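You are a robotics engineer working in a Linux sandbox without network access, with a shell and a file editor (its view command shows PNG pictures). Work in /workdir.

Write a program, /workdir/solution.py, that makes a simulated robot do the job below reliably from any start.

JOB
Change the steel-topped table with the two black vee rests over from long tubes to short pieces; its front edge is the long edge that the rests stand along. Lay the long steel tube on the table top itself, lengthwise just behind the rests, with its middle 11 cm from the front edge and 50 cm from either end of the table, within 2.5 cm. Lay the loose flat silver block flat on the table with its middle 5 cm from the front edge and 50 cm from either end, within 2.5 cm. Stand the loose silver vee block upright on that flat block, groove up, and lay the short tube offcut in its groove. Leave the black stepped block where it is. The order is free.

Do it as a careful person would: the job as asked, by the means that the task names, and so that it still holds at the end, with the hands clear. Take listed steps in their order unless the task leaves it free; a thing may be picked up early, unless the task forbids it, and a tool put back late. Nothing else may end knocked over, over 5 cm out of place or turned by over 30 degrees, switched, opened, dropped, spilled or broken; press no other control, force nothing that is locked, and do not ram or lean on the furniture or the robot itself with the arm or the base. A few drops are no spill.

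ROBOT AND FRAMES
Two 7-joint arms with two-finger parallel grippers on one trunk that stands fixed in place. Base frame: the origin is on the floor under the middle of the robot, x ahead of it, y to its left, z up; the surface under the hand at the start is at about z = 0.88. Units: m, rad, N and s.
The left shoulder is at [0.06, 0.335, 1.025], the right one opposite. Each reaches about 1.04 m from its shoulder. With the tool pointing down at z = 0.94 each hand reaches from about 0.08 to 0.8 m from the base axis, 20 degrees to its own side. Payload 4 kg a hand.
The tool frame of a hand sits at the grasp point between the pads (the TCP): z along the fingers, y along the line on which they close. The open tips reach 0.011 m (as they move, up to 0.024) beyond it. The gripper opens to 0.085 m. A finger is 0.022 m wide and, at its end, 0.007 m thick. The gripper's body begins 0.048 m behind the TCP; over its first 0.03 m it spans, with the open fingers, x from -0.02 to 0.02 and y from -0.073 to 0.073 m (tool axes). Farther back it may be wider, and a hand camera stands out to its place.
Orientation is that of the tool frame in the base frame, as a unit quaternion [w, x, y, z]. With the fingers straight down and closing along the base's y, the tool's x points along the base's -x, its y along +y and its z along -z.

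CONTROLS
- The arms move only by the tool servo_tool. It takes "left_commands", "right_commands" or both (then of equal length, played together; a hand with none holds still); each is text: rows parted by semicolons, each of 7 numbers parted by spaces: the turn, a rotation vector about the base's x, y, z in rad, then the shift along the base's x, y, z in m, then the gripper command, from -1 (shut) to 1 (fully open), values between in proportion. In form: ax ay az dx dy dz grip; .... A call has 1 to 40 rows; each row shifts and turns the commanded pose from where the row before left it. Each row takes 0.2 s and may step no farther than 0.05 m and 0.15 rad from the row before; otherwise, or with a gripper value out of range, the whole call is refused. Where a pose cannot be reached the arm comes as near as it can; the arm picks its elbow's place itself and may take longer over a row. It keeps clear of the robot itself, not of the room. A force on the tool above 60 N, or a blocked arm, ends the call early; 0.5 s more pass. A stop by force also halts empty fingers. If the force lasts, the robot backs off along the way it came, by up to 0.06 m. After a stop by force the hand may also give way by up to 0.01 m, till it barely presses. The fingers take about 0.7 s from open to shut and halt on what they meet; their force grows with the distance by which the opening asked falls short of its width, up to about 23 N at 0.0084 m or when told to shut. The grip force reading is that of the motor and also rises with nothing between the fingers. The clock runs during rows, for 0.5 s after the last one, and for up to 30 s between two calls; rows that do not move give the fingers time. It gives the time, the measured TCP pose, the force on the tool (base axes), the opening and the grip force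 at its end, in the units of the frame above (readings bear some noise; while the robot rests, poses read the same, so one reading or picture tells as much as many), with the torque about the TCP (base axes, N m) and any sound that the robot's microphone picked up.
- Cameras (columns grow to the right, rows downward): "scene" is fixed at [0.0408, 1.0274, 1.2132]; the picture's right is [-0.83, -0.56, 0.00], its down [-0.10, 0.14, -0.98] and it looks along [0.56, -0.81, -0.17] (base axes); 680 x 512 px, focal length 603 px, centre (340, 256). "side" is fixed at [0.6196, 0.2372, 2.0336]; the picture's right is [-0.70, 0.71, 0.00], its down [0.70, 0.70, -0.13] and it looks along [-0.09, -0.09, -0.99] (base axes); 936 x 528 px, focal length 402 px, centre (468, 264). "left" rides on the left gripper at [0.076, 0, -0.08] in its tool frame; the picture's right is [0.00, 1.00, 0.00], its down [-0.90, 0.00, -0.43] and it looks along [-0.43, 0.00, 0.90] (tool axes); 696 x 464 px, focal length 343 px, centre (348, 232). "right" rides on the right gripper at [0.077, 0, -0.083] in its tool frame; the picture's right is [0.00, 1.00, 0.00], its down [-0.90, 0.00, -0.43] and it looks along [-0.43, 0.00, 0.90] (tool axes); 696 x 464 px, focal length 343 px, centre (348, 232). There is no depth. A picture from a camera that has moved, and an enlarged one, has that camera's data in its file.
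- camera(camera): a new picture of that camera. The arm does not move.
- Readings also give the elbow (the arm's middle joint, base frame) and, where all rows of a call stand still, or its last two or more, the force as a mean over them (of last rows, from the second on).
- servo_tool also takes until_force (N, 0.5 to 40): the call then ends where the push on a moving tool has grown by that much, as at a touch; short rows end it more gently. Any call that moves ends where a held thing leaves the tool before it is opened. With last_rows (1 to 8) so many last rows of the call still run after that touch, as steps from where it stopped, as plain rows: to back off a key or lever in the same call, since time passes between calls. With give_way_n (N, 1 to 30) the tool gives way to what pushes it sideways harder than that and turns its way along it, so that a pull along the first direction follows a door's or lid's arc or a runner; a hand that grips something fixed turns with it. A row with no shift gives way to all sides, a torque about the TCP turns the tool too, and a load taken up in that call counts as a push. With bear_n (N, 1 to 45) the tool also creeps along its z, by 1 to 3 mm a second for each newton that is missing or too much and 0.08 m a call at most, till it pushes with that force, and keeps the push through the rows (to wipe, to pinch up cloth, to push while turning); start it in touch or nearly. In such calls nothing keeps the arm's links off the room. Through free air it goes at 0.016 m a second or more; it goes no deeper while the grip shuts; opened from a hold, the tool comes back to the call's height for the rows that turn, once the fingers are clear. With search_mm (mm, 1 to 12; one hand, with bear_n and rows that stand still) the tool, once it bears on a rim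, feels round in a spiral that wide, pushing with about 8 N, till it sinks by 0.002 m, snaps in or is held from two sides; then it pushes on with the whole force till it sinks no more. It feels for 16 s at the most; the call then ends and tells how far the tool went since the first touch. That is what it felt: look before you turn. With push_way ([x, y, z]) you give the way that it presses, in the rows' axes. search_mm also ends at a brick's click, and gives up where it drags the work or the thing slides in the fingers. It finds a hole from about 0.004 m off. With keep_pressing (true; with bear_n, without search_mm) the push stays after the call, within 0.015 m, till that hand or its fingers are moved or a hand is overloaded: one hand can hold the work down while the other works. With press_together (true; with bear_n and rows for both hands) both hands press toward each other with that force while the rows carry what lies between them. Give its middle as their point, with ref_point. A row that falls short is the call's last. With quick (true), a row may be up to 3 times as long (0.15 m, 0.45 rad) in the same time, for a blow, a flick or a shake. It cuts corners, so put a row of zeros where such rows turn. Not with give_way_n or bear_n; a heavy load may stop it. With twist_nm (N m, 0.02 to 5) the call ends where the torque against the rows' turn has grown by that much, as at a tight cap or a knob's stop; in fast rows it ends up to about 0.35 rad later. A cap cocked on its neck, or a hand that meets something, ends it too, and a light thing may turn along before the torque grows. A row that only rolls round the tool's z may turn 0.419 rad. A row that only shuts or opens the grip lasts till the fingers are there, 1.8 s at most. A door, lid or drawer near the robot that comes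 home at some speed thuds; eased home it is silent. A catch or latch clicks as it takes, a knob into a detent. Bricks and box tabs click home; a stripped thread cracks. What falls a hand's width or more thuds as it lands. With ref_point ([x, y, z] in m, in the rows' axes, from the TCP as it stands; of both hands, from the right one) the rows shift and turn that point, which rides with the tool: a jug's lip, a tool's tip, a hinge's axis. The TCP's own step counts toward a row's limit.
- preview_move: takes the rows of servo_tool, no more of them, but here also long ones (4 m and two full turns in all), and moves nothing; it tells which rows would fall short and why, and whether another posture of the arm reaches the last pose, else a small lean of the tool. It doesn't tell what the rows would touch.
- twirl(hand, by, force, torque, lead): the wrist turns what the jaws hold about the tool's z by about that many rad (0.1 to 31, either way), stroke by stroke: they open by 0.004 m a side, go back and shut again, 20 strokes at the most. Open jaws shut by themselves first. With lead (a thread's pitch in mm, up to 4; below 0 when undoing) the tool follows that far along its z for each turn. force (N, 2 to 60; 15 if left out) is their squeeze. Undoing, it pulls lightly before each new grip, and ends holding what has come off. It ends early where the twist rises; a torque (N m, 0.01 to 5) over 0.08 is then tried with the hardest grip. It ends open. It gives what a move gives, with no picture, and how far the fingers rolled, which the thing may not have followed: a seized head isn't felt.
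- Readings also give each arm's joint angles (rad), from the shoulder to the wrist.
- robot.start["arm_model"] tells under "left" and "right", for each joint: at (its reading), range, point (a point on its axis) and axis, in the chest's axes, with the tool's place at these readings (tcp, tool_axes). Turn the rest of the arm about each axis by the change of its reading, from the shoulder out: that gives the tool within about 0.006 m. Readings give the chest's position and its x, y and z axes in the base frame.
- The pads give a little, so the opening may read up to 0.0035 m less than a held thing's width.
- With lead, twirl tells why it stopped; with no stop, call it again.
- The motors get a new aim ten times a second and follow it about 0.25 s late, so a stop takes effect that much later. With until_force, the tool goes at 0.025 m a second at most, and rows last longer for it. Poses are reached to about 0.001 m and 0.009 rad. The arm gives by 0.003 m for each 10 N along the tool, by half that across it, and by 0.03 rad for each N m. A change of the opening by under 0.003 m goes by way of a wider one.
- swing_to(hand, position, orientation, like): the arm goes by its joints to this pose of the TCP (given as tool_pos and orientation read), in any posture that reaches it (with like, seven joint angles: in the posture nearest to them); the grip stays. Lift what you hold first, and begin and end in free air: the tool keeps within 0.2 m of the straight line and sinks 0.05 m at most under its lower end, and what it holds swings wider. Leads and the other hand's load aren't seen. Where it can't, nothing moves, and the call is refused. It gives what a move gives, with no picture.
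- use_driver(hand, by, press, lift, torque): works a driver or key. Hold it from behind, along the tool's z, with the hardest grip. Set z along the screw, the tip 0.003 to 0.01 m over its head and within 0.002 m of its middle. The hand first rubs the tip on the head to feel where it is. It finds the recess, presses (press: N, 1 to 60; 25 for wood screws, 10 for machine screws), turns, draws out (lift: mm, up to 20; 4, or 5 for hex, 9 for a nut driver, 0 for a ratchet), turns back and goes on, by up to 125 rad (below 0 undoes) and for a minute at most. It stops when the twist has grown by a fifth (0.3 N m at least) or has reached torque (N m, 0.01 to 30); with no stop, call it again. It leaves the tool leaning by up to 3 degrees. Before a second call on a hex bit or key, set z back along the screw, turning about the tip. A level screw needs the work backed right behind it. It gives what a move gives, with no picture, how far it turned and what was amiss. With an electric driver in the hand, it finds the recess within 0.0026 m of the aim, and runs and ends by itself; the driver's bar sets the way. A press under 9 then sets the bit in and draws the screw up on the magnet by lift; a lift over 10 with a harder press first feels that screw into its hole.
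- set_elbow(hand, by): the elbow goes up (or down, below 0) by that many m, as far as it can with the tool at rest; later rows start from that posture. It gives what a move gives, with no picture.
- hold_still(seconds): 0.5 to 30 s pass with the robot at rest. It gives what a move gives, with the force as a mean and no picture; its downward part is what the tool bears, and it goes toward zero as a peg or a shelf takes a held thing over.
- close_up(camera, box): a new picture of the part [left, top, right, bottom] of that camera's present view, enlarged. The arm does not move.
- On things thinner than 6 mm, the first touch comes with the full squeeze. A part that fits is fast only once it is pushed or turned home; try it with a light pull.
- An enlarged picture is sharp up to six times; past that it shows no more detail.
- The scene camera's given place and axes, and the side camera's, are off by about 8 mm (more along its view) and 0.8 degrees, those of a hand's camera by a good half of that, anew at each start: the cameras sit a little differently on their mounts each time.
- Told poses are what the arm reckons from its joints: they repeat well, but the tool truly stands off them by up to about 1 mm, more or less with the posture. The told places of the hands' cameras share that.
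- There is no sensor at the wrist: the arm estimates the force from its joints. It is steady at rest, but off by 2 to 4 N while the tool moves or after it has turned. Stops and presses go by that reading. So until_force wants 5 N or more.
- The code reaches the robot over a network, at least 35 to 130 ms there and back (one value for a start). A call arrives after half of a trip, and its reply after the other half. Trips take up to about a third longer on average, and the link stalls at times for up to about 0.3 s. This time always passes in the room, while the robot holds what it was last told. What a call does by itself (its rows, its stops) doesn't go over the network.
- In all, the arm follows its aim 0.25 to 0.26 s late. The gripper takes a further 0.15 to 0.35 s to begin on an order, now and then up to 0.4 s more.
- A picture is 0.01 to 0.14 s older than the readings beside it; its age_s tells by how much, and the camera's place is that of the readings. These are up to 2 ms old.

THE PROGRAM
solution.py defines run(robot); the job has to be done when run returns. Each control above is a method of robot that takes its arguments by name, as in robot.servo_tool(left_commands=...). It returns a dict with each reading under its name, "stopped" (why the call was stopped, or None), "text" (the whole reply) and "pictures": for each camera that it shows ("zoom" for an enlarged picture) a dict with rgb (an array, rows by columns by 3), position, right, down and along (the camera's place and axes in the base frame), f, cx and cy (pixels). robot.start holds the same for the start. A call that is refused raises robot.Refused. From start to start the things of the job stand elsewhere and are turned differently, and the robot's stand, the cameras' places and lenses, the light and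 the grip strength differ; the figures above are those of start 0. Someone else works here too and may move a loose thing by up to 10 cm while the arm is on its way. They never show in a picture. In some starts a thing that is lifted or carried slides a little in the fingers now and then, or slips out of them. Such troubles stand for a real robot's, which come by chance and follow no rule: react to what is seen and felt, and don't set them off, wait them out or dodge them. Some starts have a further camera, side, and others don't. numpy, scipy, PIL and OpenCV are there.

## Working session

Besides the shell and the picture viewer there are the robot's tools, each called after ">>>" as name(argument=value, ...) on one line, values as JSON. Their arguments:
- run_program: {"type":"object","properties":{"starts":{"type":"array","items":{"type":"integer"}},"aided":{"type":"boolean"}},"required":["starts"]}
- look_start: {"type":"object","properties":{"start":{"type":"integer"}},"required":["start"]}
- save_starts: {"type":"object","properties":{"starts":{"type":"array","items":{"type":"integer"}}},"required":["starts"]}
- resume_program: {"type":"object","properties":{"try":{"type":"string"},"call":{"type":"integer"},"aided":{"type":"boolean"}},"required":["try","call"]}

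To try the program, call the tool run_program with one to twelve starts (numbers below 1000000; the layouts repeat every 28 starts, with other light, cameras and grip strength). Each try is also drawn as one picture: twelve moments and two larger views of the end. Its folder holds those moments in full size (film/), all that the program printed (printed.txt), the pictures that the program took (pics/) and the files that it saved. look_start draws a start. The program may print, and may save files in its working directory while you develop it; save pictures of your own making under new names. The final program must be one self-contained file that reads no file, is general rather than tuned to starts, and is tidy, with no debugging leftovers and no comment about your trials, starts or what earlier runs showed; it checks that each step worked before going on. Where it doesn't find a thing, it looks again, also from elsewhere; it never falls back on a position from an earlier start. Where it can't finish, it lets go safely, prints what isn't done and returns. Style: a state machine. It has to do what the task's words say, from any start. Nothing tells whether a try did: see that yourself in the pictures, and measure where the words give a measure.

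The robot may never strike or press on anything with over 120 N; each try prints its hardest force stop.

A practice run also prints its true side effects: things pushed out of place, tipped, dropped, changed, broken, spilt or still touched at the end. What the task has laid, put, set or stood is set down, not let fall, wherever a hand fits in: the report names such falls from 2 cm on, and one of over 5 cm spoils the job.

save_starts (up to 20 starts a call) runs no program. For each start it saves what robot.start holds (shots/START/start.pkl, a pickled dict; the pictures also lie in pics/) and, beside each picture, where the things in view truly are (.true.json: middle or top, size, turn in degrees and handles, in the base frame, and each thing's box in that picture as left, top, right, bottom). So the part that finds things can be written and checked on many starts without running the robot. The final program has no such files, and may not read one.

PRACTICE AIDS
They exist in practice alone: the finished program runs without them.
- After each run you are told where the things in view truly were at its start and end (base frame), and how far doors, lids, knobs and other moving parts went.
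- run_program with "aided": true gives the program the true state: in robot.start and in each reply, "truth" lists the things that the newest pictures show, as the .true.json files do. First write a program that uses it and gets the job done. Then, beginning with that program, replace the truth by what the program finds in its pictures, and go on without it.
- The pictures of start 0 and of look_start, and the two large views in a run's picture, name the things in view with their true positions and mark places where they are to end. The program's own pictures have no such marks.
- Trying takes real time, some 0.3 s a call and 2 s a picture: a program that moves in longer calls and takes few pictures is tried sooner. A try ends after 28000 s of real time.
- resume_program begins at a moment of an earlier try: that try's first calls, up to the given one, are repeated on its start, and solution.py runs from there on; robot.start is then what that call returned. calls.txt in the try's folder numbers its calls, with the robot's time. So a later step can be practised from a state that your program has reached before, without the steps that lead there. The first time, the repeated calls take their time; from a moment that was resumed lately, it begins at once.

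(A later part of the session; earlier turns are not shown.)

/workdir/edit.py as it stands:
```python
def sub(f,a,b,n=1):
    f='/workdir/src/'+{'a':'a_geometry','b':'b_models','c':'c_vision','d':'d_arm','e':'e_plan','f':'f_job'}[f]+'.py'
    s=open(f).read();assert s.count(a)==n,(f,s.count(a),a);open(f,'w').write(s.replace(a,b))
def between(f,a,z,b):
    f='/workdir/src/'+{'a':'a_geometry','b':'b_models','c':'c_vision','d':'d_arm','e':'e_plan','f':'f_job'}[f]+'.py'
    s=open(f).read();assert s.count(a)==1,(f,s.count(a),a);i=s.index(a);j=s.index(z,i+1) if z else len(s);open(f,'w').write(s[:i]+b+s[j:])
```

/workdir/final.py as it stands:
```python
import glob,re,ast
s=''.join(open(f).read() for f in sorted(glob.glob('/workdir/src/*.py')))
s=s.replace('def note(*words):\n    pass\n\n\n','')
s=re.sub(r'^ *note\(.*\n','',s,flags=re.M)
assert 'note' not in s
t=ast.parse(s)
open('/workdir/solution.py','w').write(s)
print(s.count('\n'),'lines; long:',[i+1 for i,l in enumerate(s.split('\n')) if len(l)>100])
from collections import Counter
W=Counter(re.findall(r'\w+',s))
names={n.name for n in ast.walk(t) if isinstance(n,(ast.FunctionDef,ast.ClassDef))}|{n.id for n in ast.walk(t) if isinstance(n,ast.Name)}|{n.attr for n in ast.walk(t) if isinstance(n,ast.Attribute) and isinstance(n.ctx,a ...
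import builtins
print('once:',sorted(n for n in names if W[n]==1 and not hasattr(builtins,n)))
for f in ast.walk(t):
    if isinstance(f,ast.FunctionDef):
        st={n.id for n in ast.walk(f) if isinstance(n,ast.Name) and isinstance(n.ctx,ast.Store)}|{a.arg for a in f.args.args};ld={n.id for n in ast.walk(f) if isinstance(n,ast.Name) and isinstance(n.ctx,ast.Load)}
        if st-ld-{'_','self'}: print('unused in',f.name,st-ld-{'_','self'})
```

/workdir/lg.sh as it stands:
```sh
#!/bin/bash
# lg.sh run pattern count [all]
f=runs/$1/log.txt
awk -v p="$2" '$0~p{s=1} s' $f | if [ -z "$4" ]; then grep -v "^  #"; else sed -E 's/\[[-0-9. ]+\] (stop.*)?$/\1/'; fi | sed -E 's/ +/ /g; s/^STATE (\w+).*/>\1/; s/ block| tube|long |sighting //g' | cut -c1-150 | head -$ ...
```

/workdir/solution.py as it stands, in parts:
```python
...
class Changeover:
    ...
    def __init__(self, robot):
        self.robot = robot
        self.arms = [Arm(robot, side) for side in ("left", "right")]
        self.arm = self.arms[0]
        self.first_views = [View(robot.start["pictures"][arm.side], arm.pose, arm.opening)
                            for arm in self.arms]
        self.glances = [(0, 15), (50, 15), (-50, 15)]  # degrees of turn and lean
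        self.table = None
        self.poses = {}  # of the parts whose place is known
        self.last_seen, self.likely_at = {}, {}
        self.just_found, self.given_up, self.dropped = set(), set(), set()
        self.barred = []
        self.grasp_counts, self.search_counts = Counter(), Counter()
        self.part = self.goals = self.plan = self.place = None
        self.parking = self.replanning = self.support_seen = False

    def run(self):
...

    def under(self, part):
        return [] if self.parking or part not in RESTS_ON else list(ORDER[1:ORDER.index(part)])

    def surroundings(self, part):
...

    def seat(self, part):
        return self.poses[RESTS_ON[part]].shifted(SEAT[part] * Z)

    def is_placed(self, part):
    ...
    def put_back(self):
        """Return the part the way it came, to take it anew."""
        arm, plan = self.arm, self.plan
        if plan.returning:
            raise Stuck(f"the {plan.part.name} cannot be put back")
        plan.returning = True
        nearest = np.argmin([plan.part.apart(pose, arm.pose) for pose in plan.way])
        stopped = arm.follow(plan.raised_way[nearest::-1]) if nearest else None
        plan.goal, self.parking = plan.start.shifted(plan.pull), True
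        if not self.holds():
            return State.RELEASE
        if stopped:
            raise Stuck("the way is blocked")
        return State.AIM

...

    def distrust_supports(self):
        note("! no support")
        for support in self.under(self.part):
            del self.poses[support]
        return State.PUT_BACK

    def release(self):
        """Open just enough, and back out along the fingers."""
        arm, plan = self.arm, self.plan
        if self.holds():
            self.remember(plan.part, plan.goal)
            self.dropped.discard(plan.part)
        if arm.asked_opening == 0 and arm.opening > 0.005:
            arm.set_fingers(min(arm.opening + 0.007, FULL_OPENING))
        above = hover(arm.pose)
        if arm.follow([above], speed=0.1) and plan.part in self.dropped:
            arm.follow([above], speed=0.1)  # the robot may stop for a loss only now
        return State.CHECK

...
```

```bash
cd /workdir && python anom.py 025 | cut -c1-900
```

```text
025_start124 [1, 1, 1, 1] 
025_start125 [1, 1, 1, 1] INSP:flat q0.54; INSP:vee q0.55
025_start126 [1, 1, 1, 1] 
025_start127 [1, 1, 1, 1] CHEC:flat err[ 3. -0.  1.] q0.87; WATC:vee err[ 1. -3. -2.] q0.93
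025_start128 [1, 1, 1, 1] SURV:flat err[-1. -3.  0.] q0.78; left long tube 6; REVI:stepped err[ 0. -3.  0.] q0.68; APPR:flat err[-1. -2.  0.] q0.84; WATC:flat err[-1. -3. -1.] q0.88; WATC:flat err[-1. -3. -0.] q0.93; WATC:flat err[-2. -3. -1.] q0.96; WATC:flat err[-1. -3. -2.] q0.88; INSP:tube err[-2. -1. -1.] q0.73
025_start129 [1, 1, 1, 1] slide vee [-4.  4.] 1deg(tilt 1 true 0)
025_start130 [1, 1, 1, 1] slide flat [-3.  4.] 1deg(tilt 0 true 0); slide vee [-4.  5.] -0deg(tilt 0 true 0)
025_start131 [1, 2, 1, 1] DROP flat block; SEARCH:flat; slide flat [-4.  6.] 2deg(tilt 2 true 2); slide vee [-4.  6.] 1deg(tilt 1 true 0); slide vee [ 1. -0.] 5deg(tilt 5 true 0); slide vee [-3.  0.] -5deg(tilt 4 true 0); slide vee [-2.  3.] 2deg(tilt 2 true 0); slide vee [-5.  7.] 0deg(tilt 0 true 0)
025_start132 [1, 1, 1, 1] left long tube 6
025_start133 [1, 1, 1, 1] 
```

```bash
cd /workdir && ./lg.sh 025_start131 "STATE APPROACH flat" 36 all | cut -c1-230; for s in 128 132; do ./lg.sh 025_start$s "STATE CARRY" 13 all | cut -c1-200; done
```

```text
>APPROACH plan flat [ 0. 50. 12.5] yaw 0.0 tilt 0 pick [-361.7 32.8 23.7] yaw 155.0 tilt 30 0.075 0.085 pull 0.0 
 #59 servo 102.6 [-325.4 15.9 93.2] F [-0.2, -0.1, 1.4] w 0.0853 0.1  pic 14
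flat [-364.8 33.9 12.5] yaw 64.9 tilt 0 0.83 1.0 TRUE [-365.1 33.7 11.6] -115.0 0
>GRIP  #61 servo 104.0 [-325.4 15.9 93.1] F [-0.4, -0.1, 1.2] w 0.0853 0.0 
 #62 servo 109.3 [-361.1 32. 23.6] F [-0.1, 0.6, 1.4] w 0.0853 0.0 
 #63 servo 111.0 [-360.9 32.3 24. ] F [-0.4, -0.1, 1.1] w 0.0749 29.7 
>LIFT  #64 servo 113.2 [-361.5 33.9 52. ] F [1.6, 0.3, 3.5] w 0.0 2.7 
lifted -0.0083
>RELEASE  #65 servo 114.2 [-356.9 31.3 52.8] F [0.5, 0.1, 0.4] w 0.0 21.5 stopped in row 3 (left hand): the held thing left the tool; the commanded pose is now
 #66 servo 116.2 [-324.6 16.2 121.1] F [0.4, 0.9, -1.7] w 0.0 21.5 
>CHECK >CHOOSE >SEARCH  #68 servo 119.3 [-276.8 11.8 194.3] F [0.8, 1.6, -0.1] w 0.0853 0.0  pic 15
 #71 servo 121.9 [-301.6 -79.4 173.6] F [0.2, -0.4, -0.3] w 0.0853 0.0  pic 16
 #74 servo 125.0 [-203.1 70.8 173. ] F [-0.5, 1.5, -0.9] w 0.0853 0.1  pic 17
 #77 servo 127.6 [-237.1 -14.4 148.6] F [0.4, 0.6, 0.0] w 0.0853 0.0  pic 18
 #80 servo 130.2 [-253.6 -112. 84.7] F [-0.5, -0.1, 1.7] w 0.0853 0.2  pic 19
stepped [-458.8 50. 25. ] yaw -0.0 tilt 0 0.78 4.6 TRUE [-459.9 49.2 24.6] 90.0 0
flat [-365.8 33.3 12.5] yaw 66.2 tilt 0 0.74 5.0 TRUE [-365.8 33. 11.6] -114.0 0
>CHOOSE >APPROACH  #82 set_e 140.2 [-253.6 -111.9 84.8] F [-0.4, 0.0, 0.7] w 0.0853 0.0 
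plan flat [ 0. 50. 12.5] yaw 0.0 tilt 0 pick [-364. 32.5 21.1] yaw 156.2 tilt 23 0.075 0.085 pull 0.03 
 #85 servo 145.8 [-336.7 21. 91.2] F [-0.1, 0.9, -0.2] w 0.0853 0.2  pic 20

>CARRY  #35 servo 71.2 [ 0. 100.5 59. ] F [-0.3, 0.9, -8.9] w 0.0248 27.6 
>AIM >SET_DOWN  #36 servo 72.9 [ 0.2 101.1 49.2] F [-0.2, 0.9, -7.6] w 0.0248 28.0 
 #37 servo 74.7 [-0.3 98.6 38.6] F [1.7, -2.0, -7.9] w 0.0248 27.6 
 #38 servo 76.7 [-0.1 98.5 33.2] F [-0.3, -0.5, 4.4] w 0.0248 27.5 
left 0.0061
>RELEASE  #39 servo 79.0 [-0.1 98.7 33.2] F [0.0, 0.1, -1.2] w 0.0315 0.1 
 #40 servo 81.0 [ 0.1 98. 96. ] F [0.2, -0.1, -1.9] w 0.0315 0.1 
>CHECK  #42 servo 85.3 [ 33. 43.5 219.7] F [0.0, 0.0, -1.3] w 0.0315 0.1 

>CARRY  #35 servo 69.4 [ -0.7 100.7 61.7] F [1.2, 1.6, -8.8] w 0.0249 44.7 
>AIM >SET_DOWN  #36 servo 71.2 [ 0.7 100.5 51.5] F [-1.7, -1.6, -7.4] w 0.0249 44.6 
 #37 servo 73.0 [ 0.7 98. 40.6] F [1.7, -1.2, -9.6] w 0.0249 44.8 
 #38 servo 75.0 [-0.2 97.8 35.5] F [-1.3, -0.5, 6.4] w 0.0249 44.7 
left 0.0061
>RELEASE  #39 servo 77.0 [-0.3 97.9 35.8] F [-0.9, 1.6, 0.3] w 0.0317 0.0 
 #40 servo 79.0 [-1.3 97.2 97.8] F [1.1, 2.3, -1.6] w 0.0317 0.0 
>CHECK  #42 servo 83.2 [ 40.3 47.5 219.8] F [-0.6, 1.6, 2.3] w 0.0317 0.0 
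```

```bash
cd /workdir && python - <<'E'
from edit import *
sub('f','''            self.dropped.discard(plan.part)
''','''            self.dropped.discard(plan.part)
        else:
            print(f"The {plan.part.name} is not in the fingers; it will be taken anew.")
''')
sub('f','''        plan.returning = True
''','''        print(f"Putting the {plan.part.name} back to take it anew.")
        plan.returning = True
''')
sub('f','''    def under(self, part):
''','''    def under(self, part):
        """The parts that this one is about to be stacked on, from the bottom up."""
''')
sub('f','''    def seat(self, part):
''','''    def seat(self, part):
        """The part's pose when it rests squarely on the one that is to bear it."""
''')
sub('f','''    def distrust_supports(self):
''','''    def distrust_supports(self):
        """Forget where the parts under the held one are, so that they are looked for again."""
''')
sub('f','''        self.just_found, self.given_up, self.dropped = set(), set(), set()
        self.barred = []
        self.grasp_counts, self.search_counts = Counter(), Counter()
        self.part = self.goals = self.plan = self.place = None
        self.parking = self.replanning = self.support_seen = False
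''','''        self.just_found = set()  # by a search, with nothing touched since
        self.given_up, self.dropped = set(), set()
        self.barred = []  # tool poses on the way to which the hand has met something
        self.grasp_counts, self.search_counts = Counter(), Counter()
        self.part = self.goals = self.plan = self.place = None  # of the move under way
        self.parking = False  # whether that move ends elsewhere than at the part's final place
        self.replanning = self.support_seen = False
''')
E
python final.py && grep -n "#" solution.py | grep -v -- "-----" | cut -c1-150; sed -n '/    def grip(/,$p' solution.py
```

```text
2034 lines; long: []
once: ['__call__', '__matmul__', 'aim', 'approach', 'check', 'drag', 'inspect', 'look_around', 'orient', 'put_back', 'release', 'review', 'set_down', 'survey', 'watch', 'withdraw']
199:# Table frame: origin on the top at the middle of the front edge, x along that edge, y into the
200:# table, z up.
204:STRIP_DEPTH = 0.15  # loose things can only lie in front of the fixtures
215:        (0.04, 0.06, 0.11, 0.15, 0, 0.019), (-0.44, -0.42, 0.12, 0.16, 0, 0.019)]  # slide rails
217:    (0.427, 0.478, 0.117, 0.167, 0, 0.148), (0.446, 0.458, 0.088, 0.12, 0.098, 0.112),  # end stop
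218:    (0.028, 0.085, 0.145, 0.21, 0, 0.15), (0.04, 0.06, 0.111, 0.15, 0.075, 0.097),  # middle slide
219:    (-0.452, -0.395, 0.152, 0.21, 0, 0.175), (-0.44, -0.42, 0.118, 0.16, 0.095, 0.12),  # end slide
220:    (0.257, 0.301, 0.185, 0.21, 0, 0.14), (0.269, 0.289, 0.13, 0.19, 0.1, 0.128),  # sensors
222:    (-0.5, 0.5, 0.21, 0.45, 0, 0.21), (-0.8, 0.8, 0.42, 0.6, 0, 1.2)]  # rear clamps and fence
292:# Part frames: origin at the middle, x along the length (the groove, the bore), z up.
301:    stances: list  # (orientation, turn after which it looks the same); the usual one comes first
530:        self.seen = sum(pair.share for pair in pairs)  # in whole views of the outline
531:        self.overall = hits.sum() / max(len(hits), 1)  # the share that lies on edges
532:        self.both_ways = 2 / sum(  # the same, but low unless its sides and its ends both do
841:    LINK_WEIGHTS = np.array([19.4, 18.8, 9.5])  # N, lumped at the elbow, the wrist and the TCP
850:        self.shoulder_torque = 32.4  # N m that it can give against those weights and a load
1012:    obstacles: list  # all that it must keep clear of
1013:    supports: list  # the table top, then the parts that it is to rest on
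1014:    loose: list  # the obstacles that it would knock away if it fell on them
1015:    barred: list  # tool poses on the way to which the hand has met something
1037:    hold: Pose  # the tool in the part's frame
1053:    pull: np.ndarray  # along the table, before the lift
1054:    way: list  # of the tool, from above the start to above the goal
1055:    hold: Pose  # the grasp's hold as it was last seen
1056:    slide: float = 0.0  # how far that is from the planned one
1057:    reached: int = 0  # along the way
1241:    if length((end.p - start.p) @ table.R[:, 1:]) < 0.007:  # in the gap already: draw it along
1392:# A slide rail ends 11 cm from the edge, so the tube reaches the table top only against the rests.
1398:CERTAIN, SURE, DOUBTFUL, FAINT = 0.65, 0.56, 0.48, 0.3  # shares of an outline that lie on edges
1400:LEG_STEPS = 3  # steps of a carry between two looks at the held part
1441:        self.glances = [(0, 15), (50, 15), (-50, 15)]  # degrees of turn and lean
1443:        self.poses = {}  # of the parts whose place is known
1445:        self.just_found = set()  # by a search, with nothing touched since
1447:        self.barred = []  # tool poses on the way to which the hand has met something
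1449:        self.part = self.goals = self.plan = self.place = None  # of the move under way
1450:        self.parking = False  # whether that move ends elsewhere than at the part's final place
1462:            except Exception as reason:  # whatever it is, the hand must let go and get clear
1526:        if part is VEE:  # an offcut that is held crosswise cannot roll off the edge if it falls
1672:        for _ in range(3):  # the force reading drifts with the motion, so a stop can be a false one
1804:        if part is TUBE:  # a close view corrects the way across; it shows neither ends nor height
1878:        self.dropped.add(plan.part)  # unless it is still held when the fingers open
1946:        for share in (1, 0.75, 0.5, 0.25, 0):  # what is left of a pivot goes as the part is seated
1964:            return State.PUT_BACK  # the arm falls short of the place
1965:        # The offcut is too light to be felt, so sight stands in for touch.
1994:            arm.follow([above], speed=0.1)  # the robot may stop for a loss only now
    def grip(self):
        """Go down around the part and close; the opening must then be the part's width."""
        arm, plan = self.arm, self.plan
        self.grasp_counts[plan.part] += 1
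        self.just_found.clear()
        pick = plan.start @ plan.grasp.hold
        arm.follow([hover(pick)])
        self.lower(pick, 12)
        if length(arm.pose.p - pick.p) > 0.004:
            self.barred.append(pick)
            return State.RELEASE
        arm.set_fingers(0)
        return State.LIFT if self.holds() else State.RELEASE

    def lift(self):
        """Raise the part, drawing it nearer first where the outstretched arm is too weak."""
        arm, plan = self.arm, self.plan
        del self.poses[plan.part]
        self.dropped.add(plan.part)  # unless it is still held when the fingers open
        foot = arm.pose.shifted(plan.pull + 0.002 * Z)
        if plan.pull.any():
            arm.follow([foot], speed=0.05)
        top = at_height(foot, plan.way[0].p[2])
        arm.follow([top], speed=0.08)
        if not self.holds():
            return State.RELEASE
        if length(top.p - arm.pose.p) > 0.007:
            arm.shoulder_torque -= 0.7
            return State.PUT_BACK
        return State.CARRY if plan.part is TUBE else State.WATCH

    def watch(self):
        """Take the part anew if it has slid far in the fingers with most of the way ahead."""
        plan, attempt = self.plan, self.grasp_counts[self.part]
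        if self.measure_hold(self.arm.look()):
            anew = (plan.slide > MAX_SLIDE and plan.reached < 0.4 * len(plan.way)
                    and not self.parking and attempt < MAX_GRASPS - 2)
        else:
            anew = plan.reached == 0 and attempt == 1
        return State.PUT_BACK if anew else State.CARRY

    def carry(self):
        """Take the part along the next leg of its way."""
        arm, plan = self.arm, self.plan
        leg = plan.raised_way[plan.reached + 1:][:LEG_STEPS]
        self.likely_at[plan.part] = arm.pose.p
        stopped = arm.follow(leg, speed=0.13 if plan.part is TUBE else 0.2)
        plan.reached += len(leg)
        if not self.holds():
            return State.RELEASE
        if stopped:
            return State.PUT_BACK
        return State.WATCH if plan.reached + 1 < len(plan.way) else State.AIM

    def put_back(self):
        """Return the part the way it came, to take it anew."""
        arm, plan = self.arm, self.plan
        if plan.returning:
            raise Stuck(f"the {plan.part.name} cannot be put back")
        print(f"Putting the {plan.part.name} back to take it anew.")
        plan.returning = True
        nearest = np.argmin([plan.part.apart(pose, arm.pose) for pose in plan.way])
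        stopped = arm.follow(plan.raised_way[nearest::-1]) if nearest else None
        plan.goal, self.parking = plan.start.shifted(plan.pull), True
        if not self.holds():
            return State.RELEASE
        if stopped:
            raise Stuck("the way is blocked")
        return State.AIM

    def aim(self):
        """See how the part sits in the fingers now, and that its support is still there."""
        arm, plan, part = self.arm, self.plan, self.part
        self.place = planned = plan.goal @ plan.grasp.hold
        if part is TUBE:
            return State.SET_DOWN
        view = arm.look()
        self.measure_hold(view)
        self.support_seen = False
        for support in self.under(part)[-1:]:
            solids = self.obstacles(support) + [part.solid(arm.pose @ plan.hold.inv())]
            below = refine_part(support, [view], self.poses[support], solids, ends_hidden=True)
            if below.seen > 0.45 and below.quality < DOUBTFUL and self.grasp_counts[part] < 4:
                return self.distrust_supports()
            self.support_seen = below.seen > 0.45 and below.quality > CERTAIN
        self.place = level = plan.goal @ plan.hold
        for share in (1, 0.75, 0.5, 0.25, 0):  # what is left of a pivot goes as the part is seated
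            place = Pose(arm.between(planned, level, [share])[0].R, level.p)
            lift = release_lift(place, plan.grasp, self.surroundings(part))
            if lift is not None and arm.reaches(place, 0.003):
                self.place = place.shifted(lift * Z)
                break
        arm.follow([at_height(self.place, max(arm.pose.p[2], self.place.p[2] + 0.01))], speed=0.08)
        return State.SET_DOWN if self.holds() else State.RELEASE

    def set_down(self):
        """Lower the part until its seat takes its weight."""
        arm, part, place = self.arm, self.part, self.place
        if part is TUBE and not self.parking and arm.pose.p[2] > place.p[2] + 0.022:
            self.lower(place.shifted(0.022 * Z + 0.003 * self.table.R[:, 1]), 20)
            self.lower(place.shifted(0.012 * Z), 20)
        force, free = 25 if part is TUBE else 12, arm.force
        seated = self.lower(place.shifted(-0.002 * Z), force)
        if not seated and arm.pose.p[2] > place.p[2] + 0.012 and self.holds():
            return State.PUT_BACK  # the arm falls short of the place
        # The offcut is too light to be felt, so sight stands in for touch.
        seated |= self.support_seen if part is OFFCUT else (arm.force - free)[2] > part.weight
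        if not seated and self.holds():
            height = (self.plan.goal.p - self.table.p)[2] - part.drop(self.plan.goal.R)
            deepest = place.shifted(-(0.008 + height * self.parking) * Z)
            if not self.lower(deepest, 6, speed=0.006) and self.holds() and self.under(part):
                return self.distrust_supports()
            if part is OFFCUT:
                arm.follow([arm.pose.shifted(0.002 * Z)])
        return State.RELEASE

    def distrust_supports(self):
        """Forget where the parts under the held one are, so that they are looked for again."""
        for support in self.under(self.part):
            del self.poses[support]
        return State.PUT_BACK

    def release(self):
        """Open just enough, and back out along the fingers."""
        arm, plan = self.arm, self.plan
        if self.holds():
            self.remember(plan.part, plan.goal)
            self.dropped.discard(plan.part)
        else:
            print(f"The {plan.part.name} is not in the fingers; it will be taken anew.")
        if arm.asked_opening == 0 and arm.opening > 0.005:
            arm.set_fingers(min(arm.opening + 0.007, FULL_OPENING))
        above = hover(arm.pose)
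        if arm.follow([above], speed=0.1) and plan.part in self.dropped:
            arm.follow([above], speed=0.1)  # the robot may stop for a loss only now
        return State.CHECK

    def check(self):
        """See where the part has ended up."""
        part = self.part
        expected = self.poses.get(part)
        if expected and part is TUBE:
            self.locate(TUBE, self.views_along_tube(1), None, may_have_fallen=False)
        elif expected:
            views = [self.arm.look()]
            sighting = self.confirm(part, views, expected)
            if sighting.quality < CERTAIN:
                sighting = self.confirm(part, views + self.views_of(expected.p, 2), expected)
            self.accept(part, sighting)
        self.straighten_arm()
        return State.CHOOSE

    def inspect(self):
        """Measure the finished set-up once more from a distance."""
        self.all_there(ORDER, self.views_of(self.poses[FLAT].p, 3))
        return State.WITHDRAW if all(map(self.is_placed, ORDER)) else State.CHOOSE

    def withdraw(self):
        """Set down whatever is still held, and leave the hand clear of everything."""
        arm = self.arm
        if self.table is None:
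            return State.END
        if arm.asked_opening == 0 and arm.opening > 0.005:
            self.lower(at_height(arm.pose, self.table.p[2] + 0.015), 12)
            arm.set_fingers(min(arm.opening + 0.007, FULL_OPENING))
        if arm.asked_opening < FULL_OPENING or arm.pose.p[2] < self.table.p[2] + 0.08:
            arm.follow([hover(arm.pose)], speed=0.1)
        if arm.pose.p[2] < self.table.p[2] + 0.17:
            any(map(self.travel, itertools.islice(
                viewpoints(arm, self.table((0, REST_Y, 0.03)), self.solids()), 4)))
        return State.END


def run(robot):
    Changeover(robot).run()
```

>>> run_program(starts=[200,201,202,203,204,205,206,207,215,225])

```text
start 200: the program ran to its end; ended at 266 s after 176 calls; force stops 0; side effects: none; picture: runs/026_start200/film.png
truly, at the start (base frame, m): long tube middle [0.608, 0.17, 0.919], turned -135.0 degrees; transfer table top [0.615, 0.163, 0.88], turned -135.0 degrees; setup block middle [0.88, 0.443, 0.892], turned 98.0 degrees; vee block middle [0.386, -0.12, 0.902], turned -25.0 degrees; tube offcut middle [0.334, -0.051, 0.892], turned -135.0 degrees
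truly, at the end (base frame, m): long tube middle [0.635, 0.143, 0.892], turned -135.0 degrees; transfer table top [0.615, 0.163, 0.88], turned -135.0 degrees; setup block middle [0.601, 0.177, 0.892], turned 45.0 degrees; vee block middle [0.601, 0.178, 0.927], turned -44.0 degrees; tube offcut middle [0.602, 0.178, 0.949], turned -44.0 degrees
The table is changed over.

start 201: the program ran to its end; ended at 260 s after 182 calls; force stops 0; side effects: none; picture: runs/026_start201/film.png
truly, at the start (base frame, m): long tube middle [0.608, 0.17, 0.919], turned -135.0 degrees; transfer table top [0.615, 0.163, 0.88], turned -135.0 degrees; setup block middle [0.851, 0.453, 0.892], turned 63.0 degrees; vee block middle [0.291, -0.16, 0.902], turned -162.0 degrees; tube offcut middle [0.366, -0.1, 0.892], turned -150.0 degrees
truly, at the end (base frame, m): long tube middle [0.635, 0.144, 0.892], turned -135.0 degrees; transfer table top [0.615, 0.163, 0.88], turned -135.0 degrees; setup block middle [0.602, 0.176, 0.892], turned 45.0 degrees; vee block middle [0.602, 0.176, 0.927], turned 135.0 degrees; tube offcut middle [0.602, 0.176, 0.949], turned -45.0 degrees
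The table is changed over.

start 202: the program ran to its end; ended at 319 s after 209 calls; force stops 0; side effects: none; picture: runs/026_start202/film.png
truly, at the start (base frame, m): long tube middle [0.608, 0.241, 0.919], turned -135.0 degrees; transfer table top [0.615, 0.233, 0.88], turned -135.0 degrees; setup block middle [0.854, 0.511, 0.892], turned -81.0 degrees; vee block middle [0.273, -0.064, 0.902], turned 48.0 degrees; tube offcut middle [0.334, 0.02, 0.892], turned -135.0 degrees
truly, at the end (base frame, m): long tube middle [0.635, 0.214, 0.892], turned -135.0 degrees; transfer table top [0.615, 0.233, 0.88], turned -135.0 degrees; setup block middle [0.601, 0.248, 0.892], turned -135.0 degrees; vee block middle [0.602, 0.249, 0.927], turned 135.0 degrees; tube offcut middle [0.603, 0.248, 0.949], turned -45.0 degrees
The vee block is not in the fingers; it will be taken anew.
The table is changed over.

start 203: the program ran to its end; ended at 270 s after 190 calls; force stops 0; side effects: none; picture: runs/026_start203/film.png
truly, at the start (base frame, m): long tube middle [0.608, 0.24, 0.919], turned -135.0 degrees; transfer table top [0.615, 0.233, 0.88], turned -135.0 degrees; setup block middle [0.87, 0.502, 0.892], turned -45.0 degrees; vee block middle [0.331, -0.027, 0.902], turned -165.0 degrees; tube offcut middle [0.361, 0.064, 0.892], turned -137.0 degrees
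truly, at the end (base frame, m): long tube middle [0.635, 0.214, 0.892], turned -135.0 degrees; transfer table top [0.615, 0.233, 0.88], turned -135.0 degrees; setup block middle [0.602, 0.246, 0.892], turned -135.0 degrees; vee block middle [0.603, 0.246, 0.927], turned -44.0 degrees; tube offcut middle [0.602, 0.246, 0.949], turned -44.0 degrees
The table is changed over.

start 204: the program ran to its end; ended at 268 s after 182 calls; force stops 0; side effects: none; picture: runs/026_start204/film.png
truly, at the start (base frame, m): long tube middle [0.608, 0.17, 0.919], turned -135.0 degrees; transfer table top [0.615, 0.163, 0.88], turned -135.0 degrees; setup block middle [0.882, 0.441, 0.892], turned 72.0 degrees; vee block middle [0.274, -0.131, 0.902], turned 40.0 degrees; tube offcut middle [0.356, -0.122, 0.892], turned 144.0 degrees
truly, at the end (base frame, m): long tube middle [0.635, 0.144, 0.892], turned -135.0 degrees; transfer table top [0.615, 0.163, 0.88], turned -135.0 degrees; setup block middle [0.601, 0.176, 0.892], turned 45.0 degrees; vee block middle [0.603, 0.175, 0.927], turned -45.0 degrees; tube offcut middle [0.603, 0.176, 0.949], turned 135.0 degrees; step block middle [0.926, 0.502, 0.905], turned -45.0 degrees
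The table is changed over.

start 205: the program ran to its end; ended at 249 s after 172 calls; force stops 0; side effects: none; picture: runs/026_start205/film.png
truly, at the start (base frame, m): long tube middle [0.608, 0.241, 0.919], turned -135.0 degrees; transfer table top [0.615, 0.233, 0.88], turned -135.0 degrees; setup block middle [0.87, 0.502, 0.892], turned -45.0 degrees; vee block middle [0.274, -0.041, 0.902], turned -54.0 degrees; tube offcut middle [0.375, -0.012, 0.892], turned 140.0 degrees
truly, at the end (base frame, m): long tube middle [0.635, 0.214, 0.892], turned -135.0 degrees; transfer table top [0.615, 0.233, 0.88], turned -135.0 degrees; setup block middle [0.602, 0.247, 0.892], turned -135.0 degrees; vee block middle [0.602, 0.247, 0.927], turned -45.0 degrees; tube offcut middle [0.602, 0.247, 0.949], turned 135.0 degrees
The table is changed over.

start 206: the program ran to its end; ended at 276 s after 181 calls; force stops 0; side effects: none; picture: runs/026_start206/film.png
truly, at the start (base frame, m): long tube middle [0.608, 0.24, 0.919], turned -135.0 degrees; transfer table top [0.615, 0.233, 0.88], turned -135.0 degrees; setup block middle [0.866, 0.528, 0.892], turned 116.0 degrees; vee block middle [0.378, -0.056, 0.902], turned -155.0 degrees; tube offcut middle [0.299, -0.008, 0.892], turned 58.0 degrees
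truly, at the end (base frame, m): long tube middle [0.635, 0.214, 0.892], turned -135.0 degrees; transfer table top [0.615, 0.233, 0.88], turned -135.0 degrees; setup block middle [0.601, 0.246, 0.892], turned 45.0 degrees; vee block middle [0.602, 0.248, 0.927], turned -45.0 degrees; tube offcut middle [0.603, 0.247, 0.949], turned 135.0 degrees
The table is changed over.

start 207: the program ran to its end; ended at 271 s after 186 calls; force stops 0; side effects: none; picture: runs/026_start207/film.png
truly, at the start (base frame, m): long tube middle [0.608, 0.17, 0.919], turned -135.0 degrees; transfer table top [0.615, 0.163, 0.88], turned -135.0 degrees; setup block middle [0.88, 0.419, 0.892], turned 93.0 degrees; vee block middle [0.268, -0.151, 0.902], turned -146.0 degrees; tube offcut middle [0.409, -0.126, 0.892], turned 43.0 degrees
truly, at the end (base frame, m): long tube middle [0.635, 0.144, 0.892], turned -135.0 degrees; transfer table top [0.615, 0.163, 0.88], turned -135.0 degrees; setup block middle [0.601, 0.176, 0.892], turned 45.0 degrees; vee block middle [0.601, 0.176, 0.927], turned 134.0 degrees; tube offcut middle [0.601, 0.176, 0.949], turned 134.0 degrees; step block middle [0.926, 0.502, 0.905], turned -45.0 degrees
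The table is changed over.

start 215: the program ran to its end; ended at 257 s after 178 calls; force stops 0; side effects: none; picture: runs/026_start215/film.png
truly, at the start (base frame, m): long tube middle [0.608, 0.24, 0.919], turned -135.0 degrees; transfer table top [0.615, 0.233, 0.88], turned -135.0 degrees; setup block middle [0.848, 0.517, 0.892], turned 110.0 degrees; vee block middle [0.39, -0.053, 0.902], turned 42.0 degrees; tube offcut middle [0.334, 0.02, 0.892], turned -135.0 degrees
truly, at the end (base frame, m): long tube middle [0.634, 0.214, 0.892], turned -135.0 degrees; transfer table top [0.615, 0.233, 0.88], turned -135.0 degrees; setup block middle [0.603, 0.247, 0.892], turned 45.0 degrees; vee block middle [0.603, 0.247, 0.927], turned -46.0 degrees; tube offcut middle [0.603, 0.247, 0.949], turned -46.0 degrees
The table is changed over.

start 225: the program ran to its end; ended at 364 s after 240 calls; force stops 0; side effects: none; picture: runs/026_start225/film.png
truly, at the start (base frame, m): long tube middle [0.608, 0.24, 0.919], turned -135.0 degrees; transfer table top [0.615, 0.233, 0.88], turned -135.0 degrees; setup block middle [0.87, 0.502, 0.892], turned -45.0 degrees; vee block middle [0.389, -0.051, 0.902], turned 12.0 degrees; tube offcut middle [0.295, -0.084, 0.892], turned -64.0 degrees
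truly, at the end (base frame, m): long tube middle [0.635, 0.214, 0.892], turned -135.0 degrees; transfer table top [0.615, 0.233, 0.88], turned -135.0 degrees; setup block middle [0.602, 0.247, 0.892], turned -135.0 degrees; vee block middle [0.604, 0.248, 0.927], turned 135.0 degrees; tube offcut middle [0.603, 0.248, 0.949], turned -45.0 degrees
Putting the flat block back to take it anew.
Putting the vee block back to take it anew.
The table is changed over.
```

```bash
cd /workdir && ls && wc -l solution.py && md5sum solution.py && ls runs | tail -15 && cat runs/026_start225/printed.txt runs/026_start202/printed.txt
```

```text
anom.py
cache
cal0.npy
collect.py
dev.py
devwrap.py
edit.py
final.py
head.py
kin.py
lg.sh
mk.sh
mkset.py
mkset2.py
mont.py
mounts.pkl
pics
pics0.pkl
r.sh
reg.py
runs
shots
sim.py
sol_v1_dev.py
solution.py
src
src_v1
src_v2
src_v3
src_v4
start0
summ.py
t1.py
t10.py
t11.py
t12.py
t13.py
t14.py
t15.py
t16.py
t17.py
t18.py
t19.py
t2.py
t20.py
t21.py
t22.py
t23.py
t24.py
t25.py
t26.py
t27.py
t28.py
t29.py
t3.py
t30.py
t31.py
t32.py
t33.py
t34.py
t35.py
t36.py
t37.py
t38.py
t39.py
t4.py
t40.py
t5.py
t6.py
t7.py
t8.py
t9.py
v
2034 solution.py
6974516947755650979f1705e65fab17  solution.py
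025_start129
025_start130
025_start131
025_start132
025_start133
026_start200
026_start201
026_start202
026_start203
026_start204
026_start205
026_start206
026_start207
026_start215
026_start225
Putting the flat block back to take it anew.
Putting the vee block back to take it anew.
The table is changed over.
The vee block is not in the fingers; it will be taken anew.
The table is changed over.
```

View /workdir/runs/026_start225/film.png

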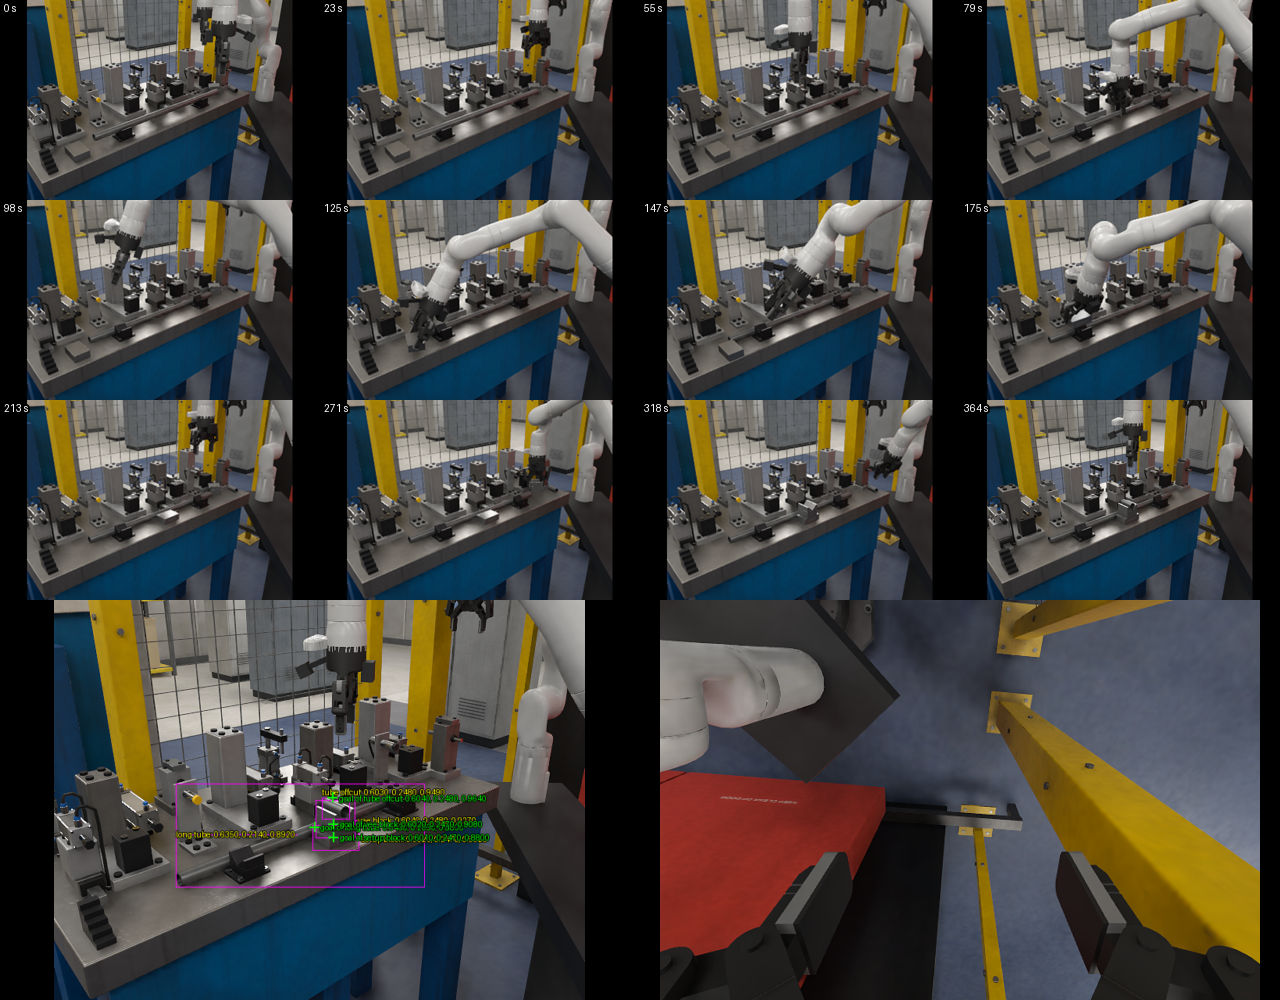

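View /workdir/runs/026_start202/film.png

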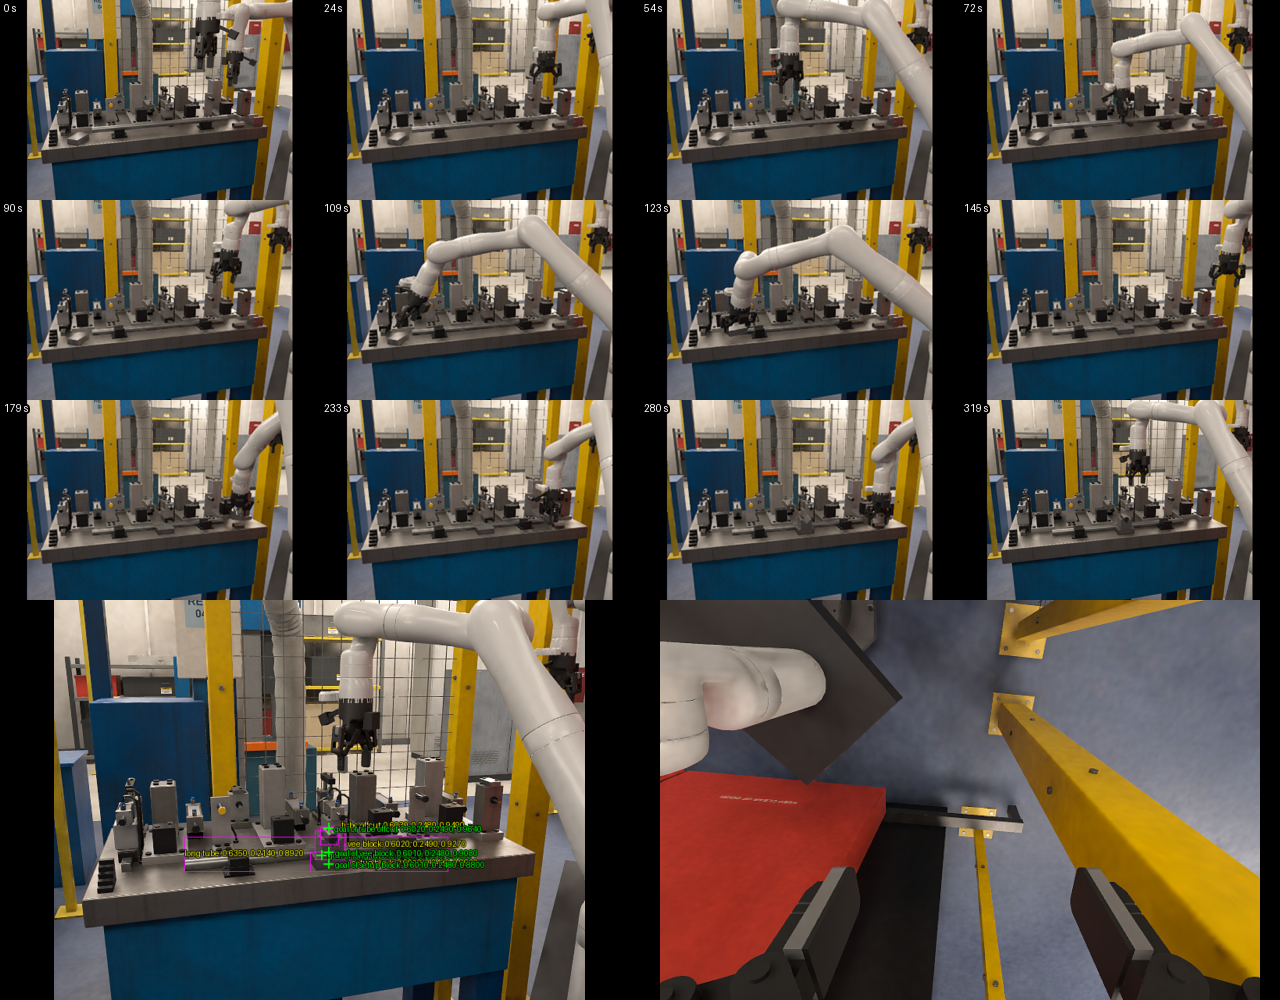

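```bash
cd /workdir && cut -c1-220 runs/026_start202/calls.txt | sed -n 45,110p; ls runs/026_start202/pics | head -100
```

```text
45 86.7 s camera
46 87.1 s preview_move
47 89.9 s servo_tool
48 89.9 s camera
49 90.4 s preview_move
50 94.3 s servo_tool
51 94.4 s camera
52 96.5 s set_elbow
53 96.7 s preview_move
54 98.8 s servo_tool
55 98.9 s camera
56 99.3 s preview_move
57 101.4 s servo_tool
58 101.5 s camera
59 103.0 s set_elbow
60 105.1 s preview_move
61 105.2 s preview_move
62 107.6 s servo_tool
63 107.6 s camera
64 109.0 s servo_tool
65 114.3 s servo_tool
66 116.0 s servo_tool
67 117.5 s servo_tool
68 119.1 s servo_tool
69 119.1 s camera
70 120.9 s servo_tool
71 120.9 s camera
72 122.8 s servo_tool
73 122.9 s camera
74 124.7 s servo_tool
75 124.7 s camera
76 126.5 s servo_tool
77 126.5 s camera
78 128.3 s servo_tool
79 128.4 s camera
80 130.1 s servo_tool
81 130.2 s camera
82 131.9 s servo_tool
83 131.9 s camera
84 133.3 s servo_tool
85 135.7 s servo_tool
86 137.1 s servo_tool
87 138.3 s servo_tool
88 140.4 s servo_tool
89 140.5 s camera
90 141.0 s preview_move
91 145.0 s servo_tool
92 145.0 s camera
93 145.5 s preview_move
94 147.6 s servo_tool
95 147.7 s camera
96 150.5 s set_elbow
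97 157.6 s preview_move
98 157.7 s preview_move
99 159.1 s servo_tool
100 163.0 s servo_tool
101 163.1 s camera
102 164.4 s servo_tool
103 169.8 s servo_tool
104 171.7 s servo_tool
105 173.7 s servo_tool
106 173.7 s camera
107 175.6 s servo_tool
108 175.7 s camera
109 177.5 s servo_tool
110 177.5 s camera
000_left.json
000_left.png
000_right.json
000_right.png
000_scene.json
000_scene.png
000_side.json
000_side.png
006_left.json
006_left.png
009_left.json
009_left.png
013_left.json
013_left.png
016_left.json
016_left.png
020_left.json
020_left.png
023_left.json
023_left.png
027_left.json
027_left.png
030_left.json
030_left.png
036_left.json
036_left.png
056_left.json
056_left.png
060_left.json
060_left.png
063_left.json
063_left.png
068_left.json
068_left.png
071_left.json
071_left.png
077_left.json
077_left.png
085_left.json
085_left.png
087_left.json
087_left.png
090_left.json
090_left.png
092_left.json
092_left.png
094_left.json
094_left.png
096_left.json
096_left.png
099_left.json
099_left.png
101_left.json
101_left.png
108_left.json
108_left.png
112_left.json
112_left.png
115_left.json
115_left.png
122_left.json
122_left.png
128_left.json
128_left.png
130_left.json
130_left.png
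132_left.json
132_left.png
135_left.json
135_left.png
140_left.json
140_left.png
144_left.json
144_left.png
147_left.json
147_left.png
150_left.json
150_left.png
153_left.json
153_left.png
159_left.json
159_left.png
165_left.json
165_left.png
167_left.json
167_left.png
169_left.json
169_left.png
171_left.json
171_left.png
173_left.json
173_left.png
176_left.json
176_left.png
178_left.json
178_left.png
184_left.json
184_left.png
189_left.json
189_left.png
```

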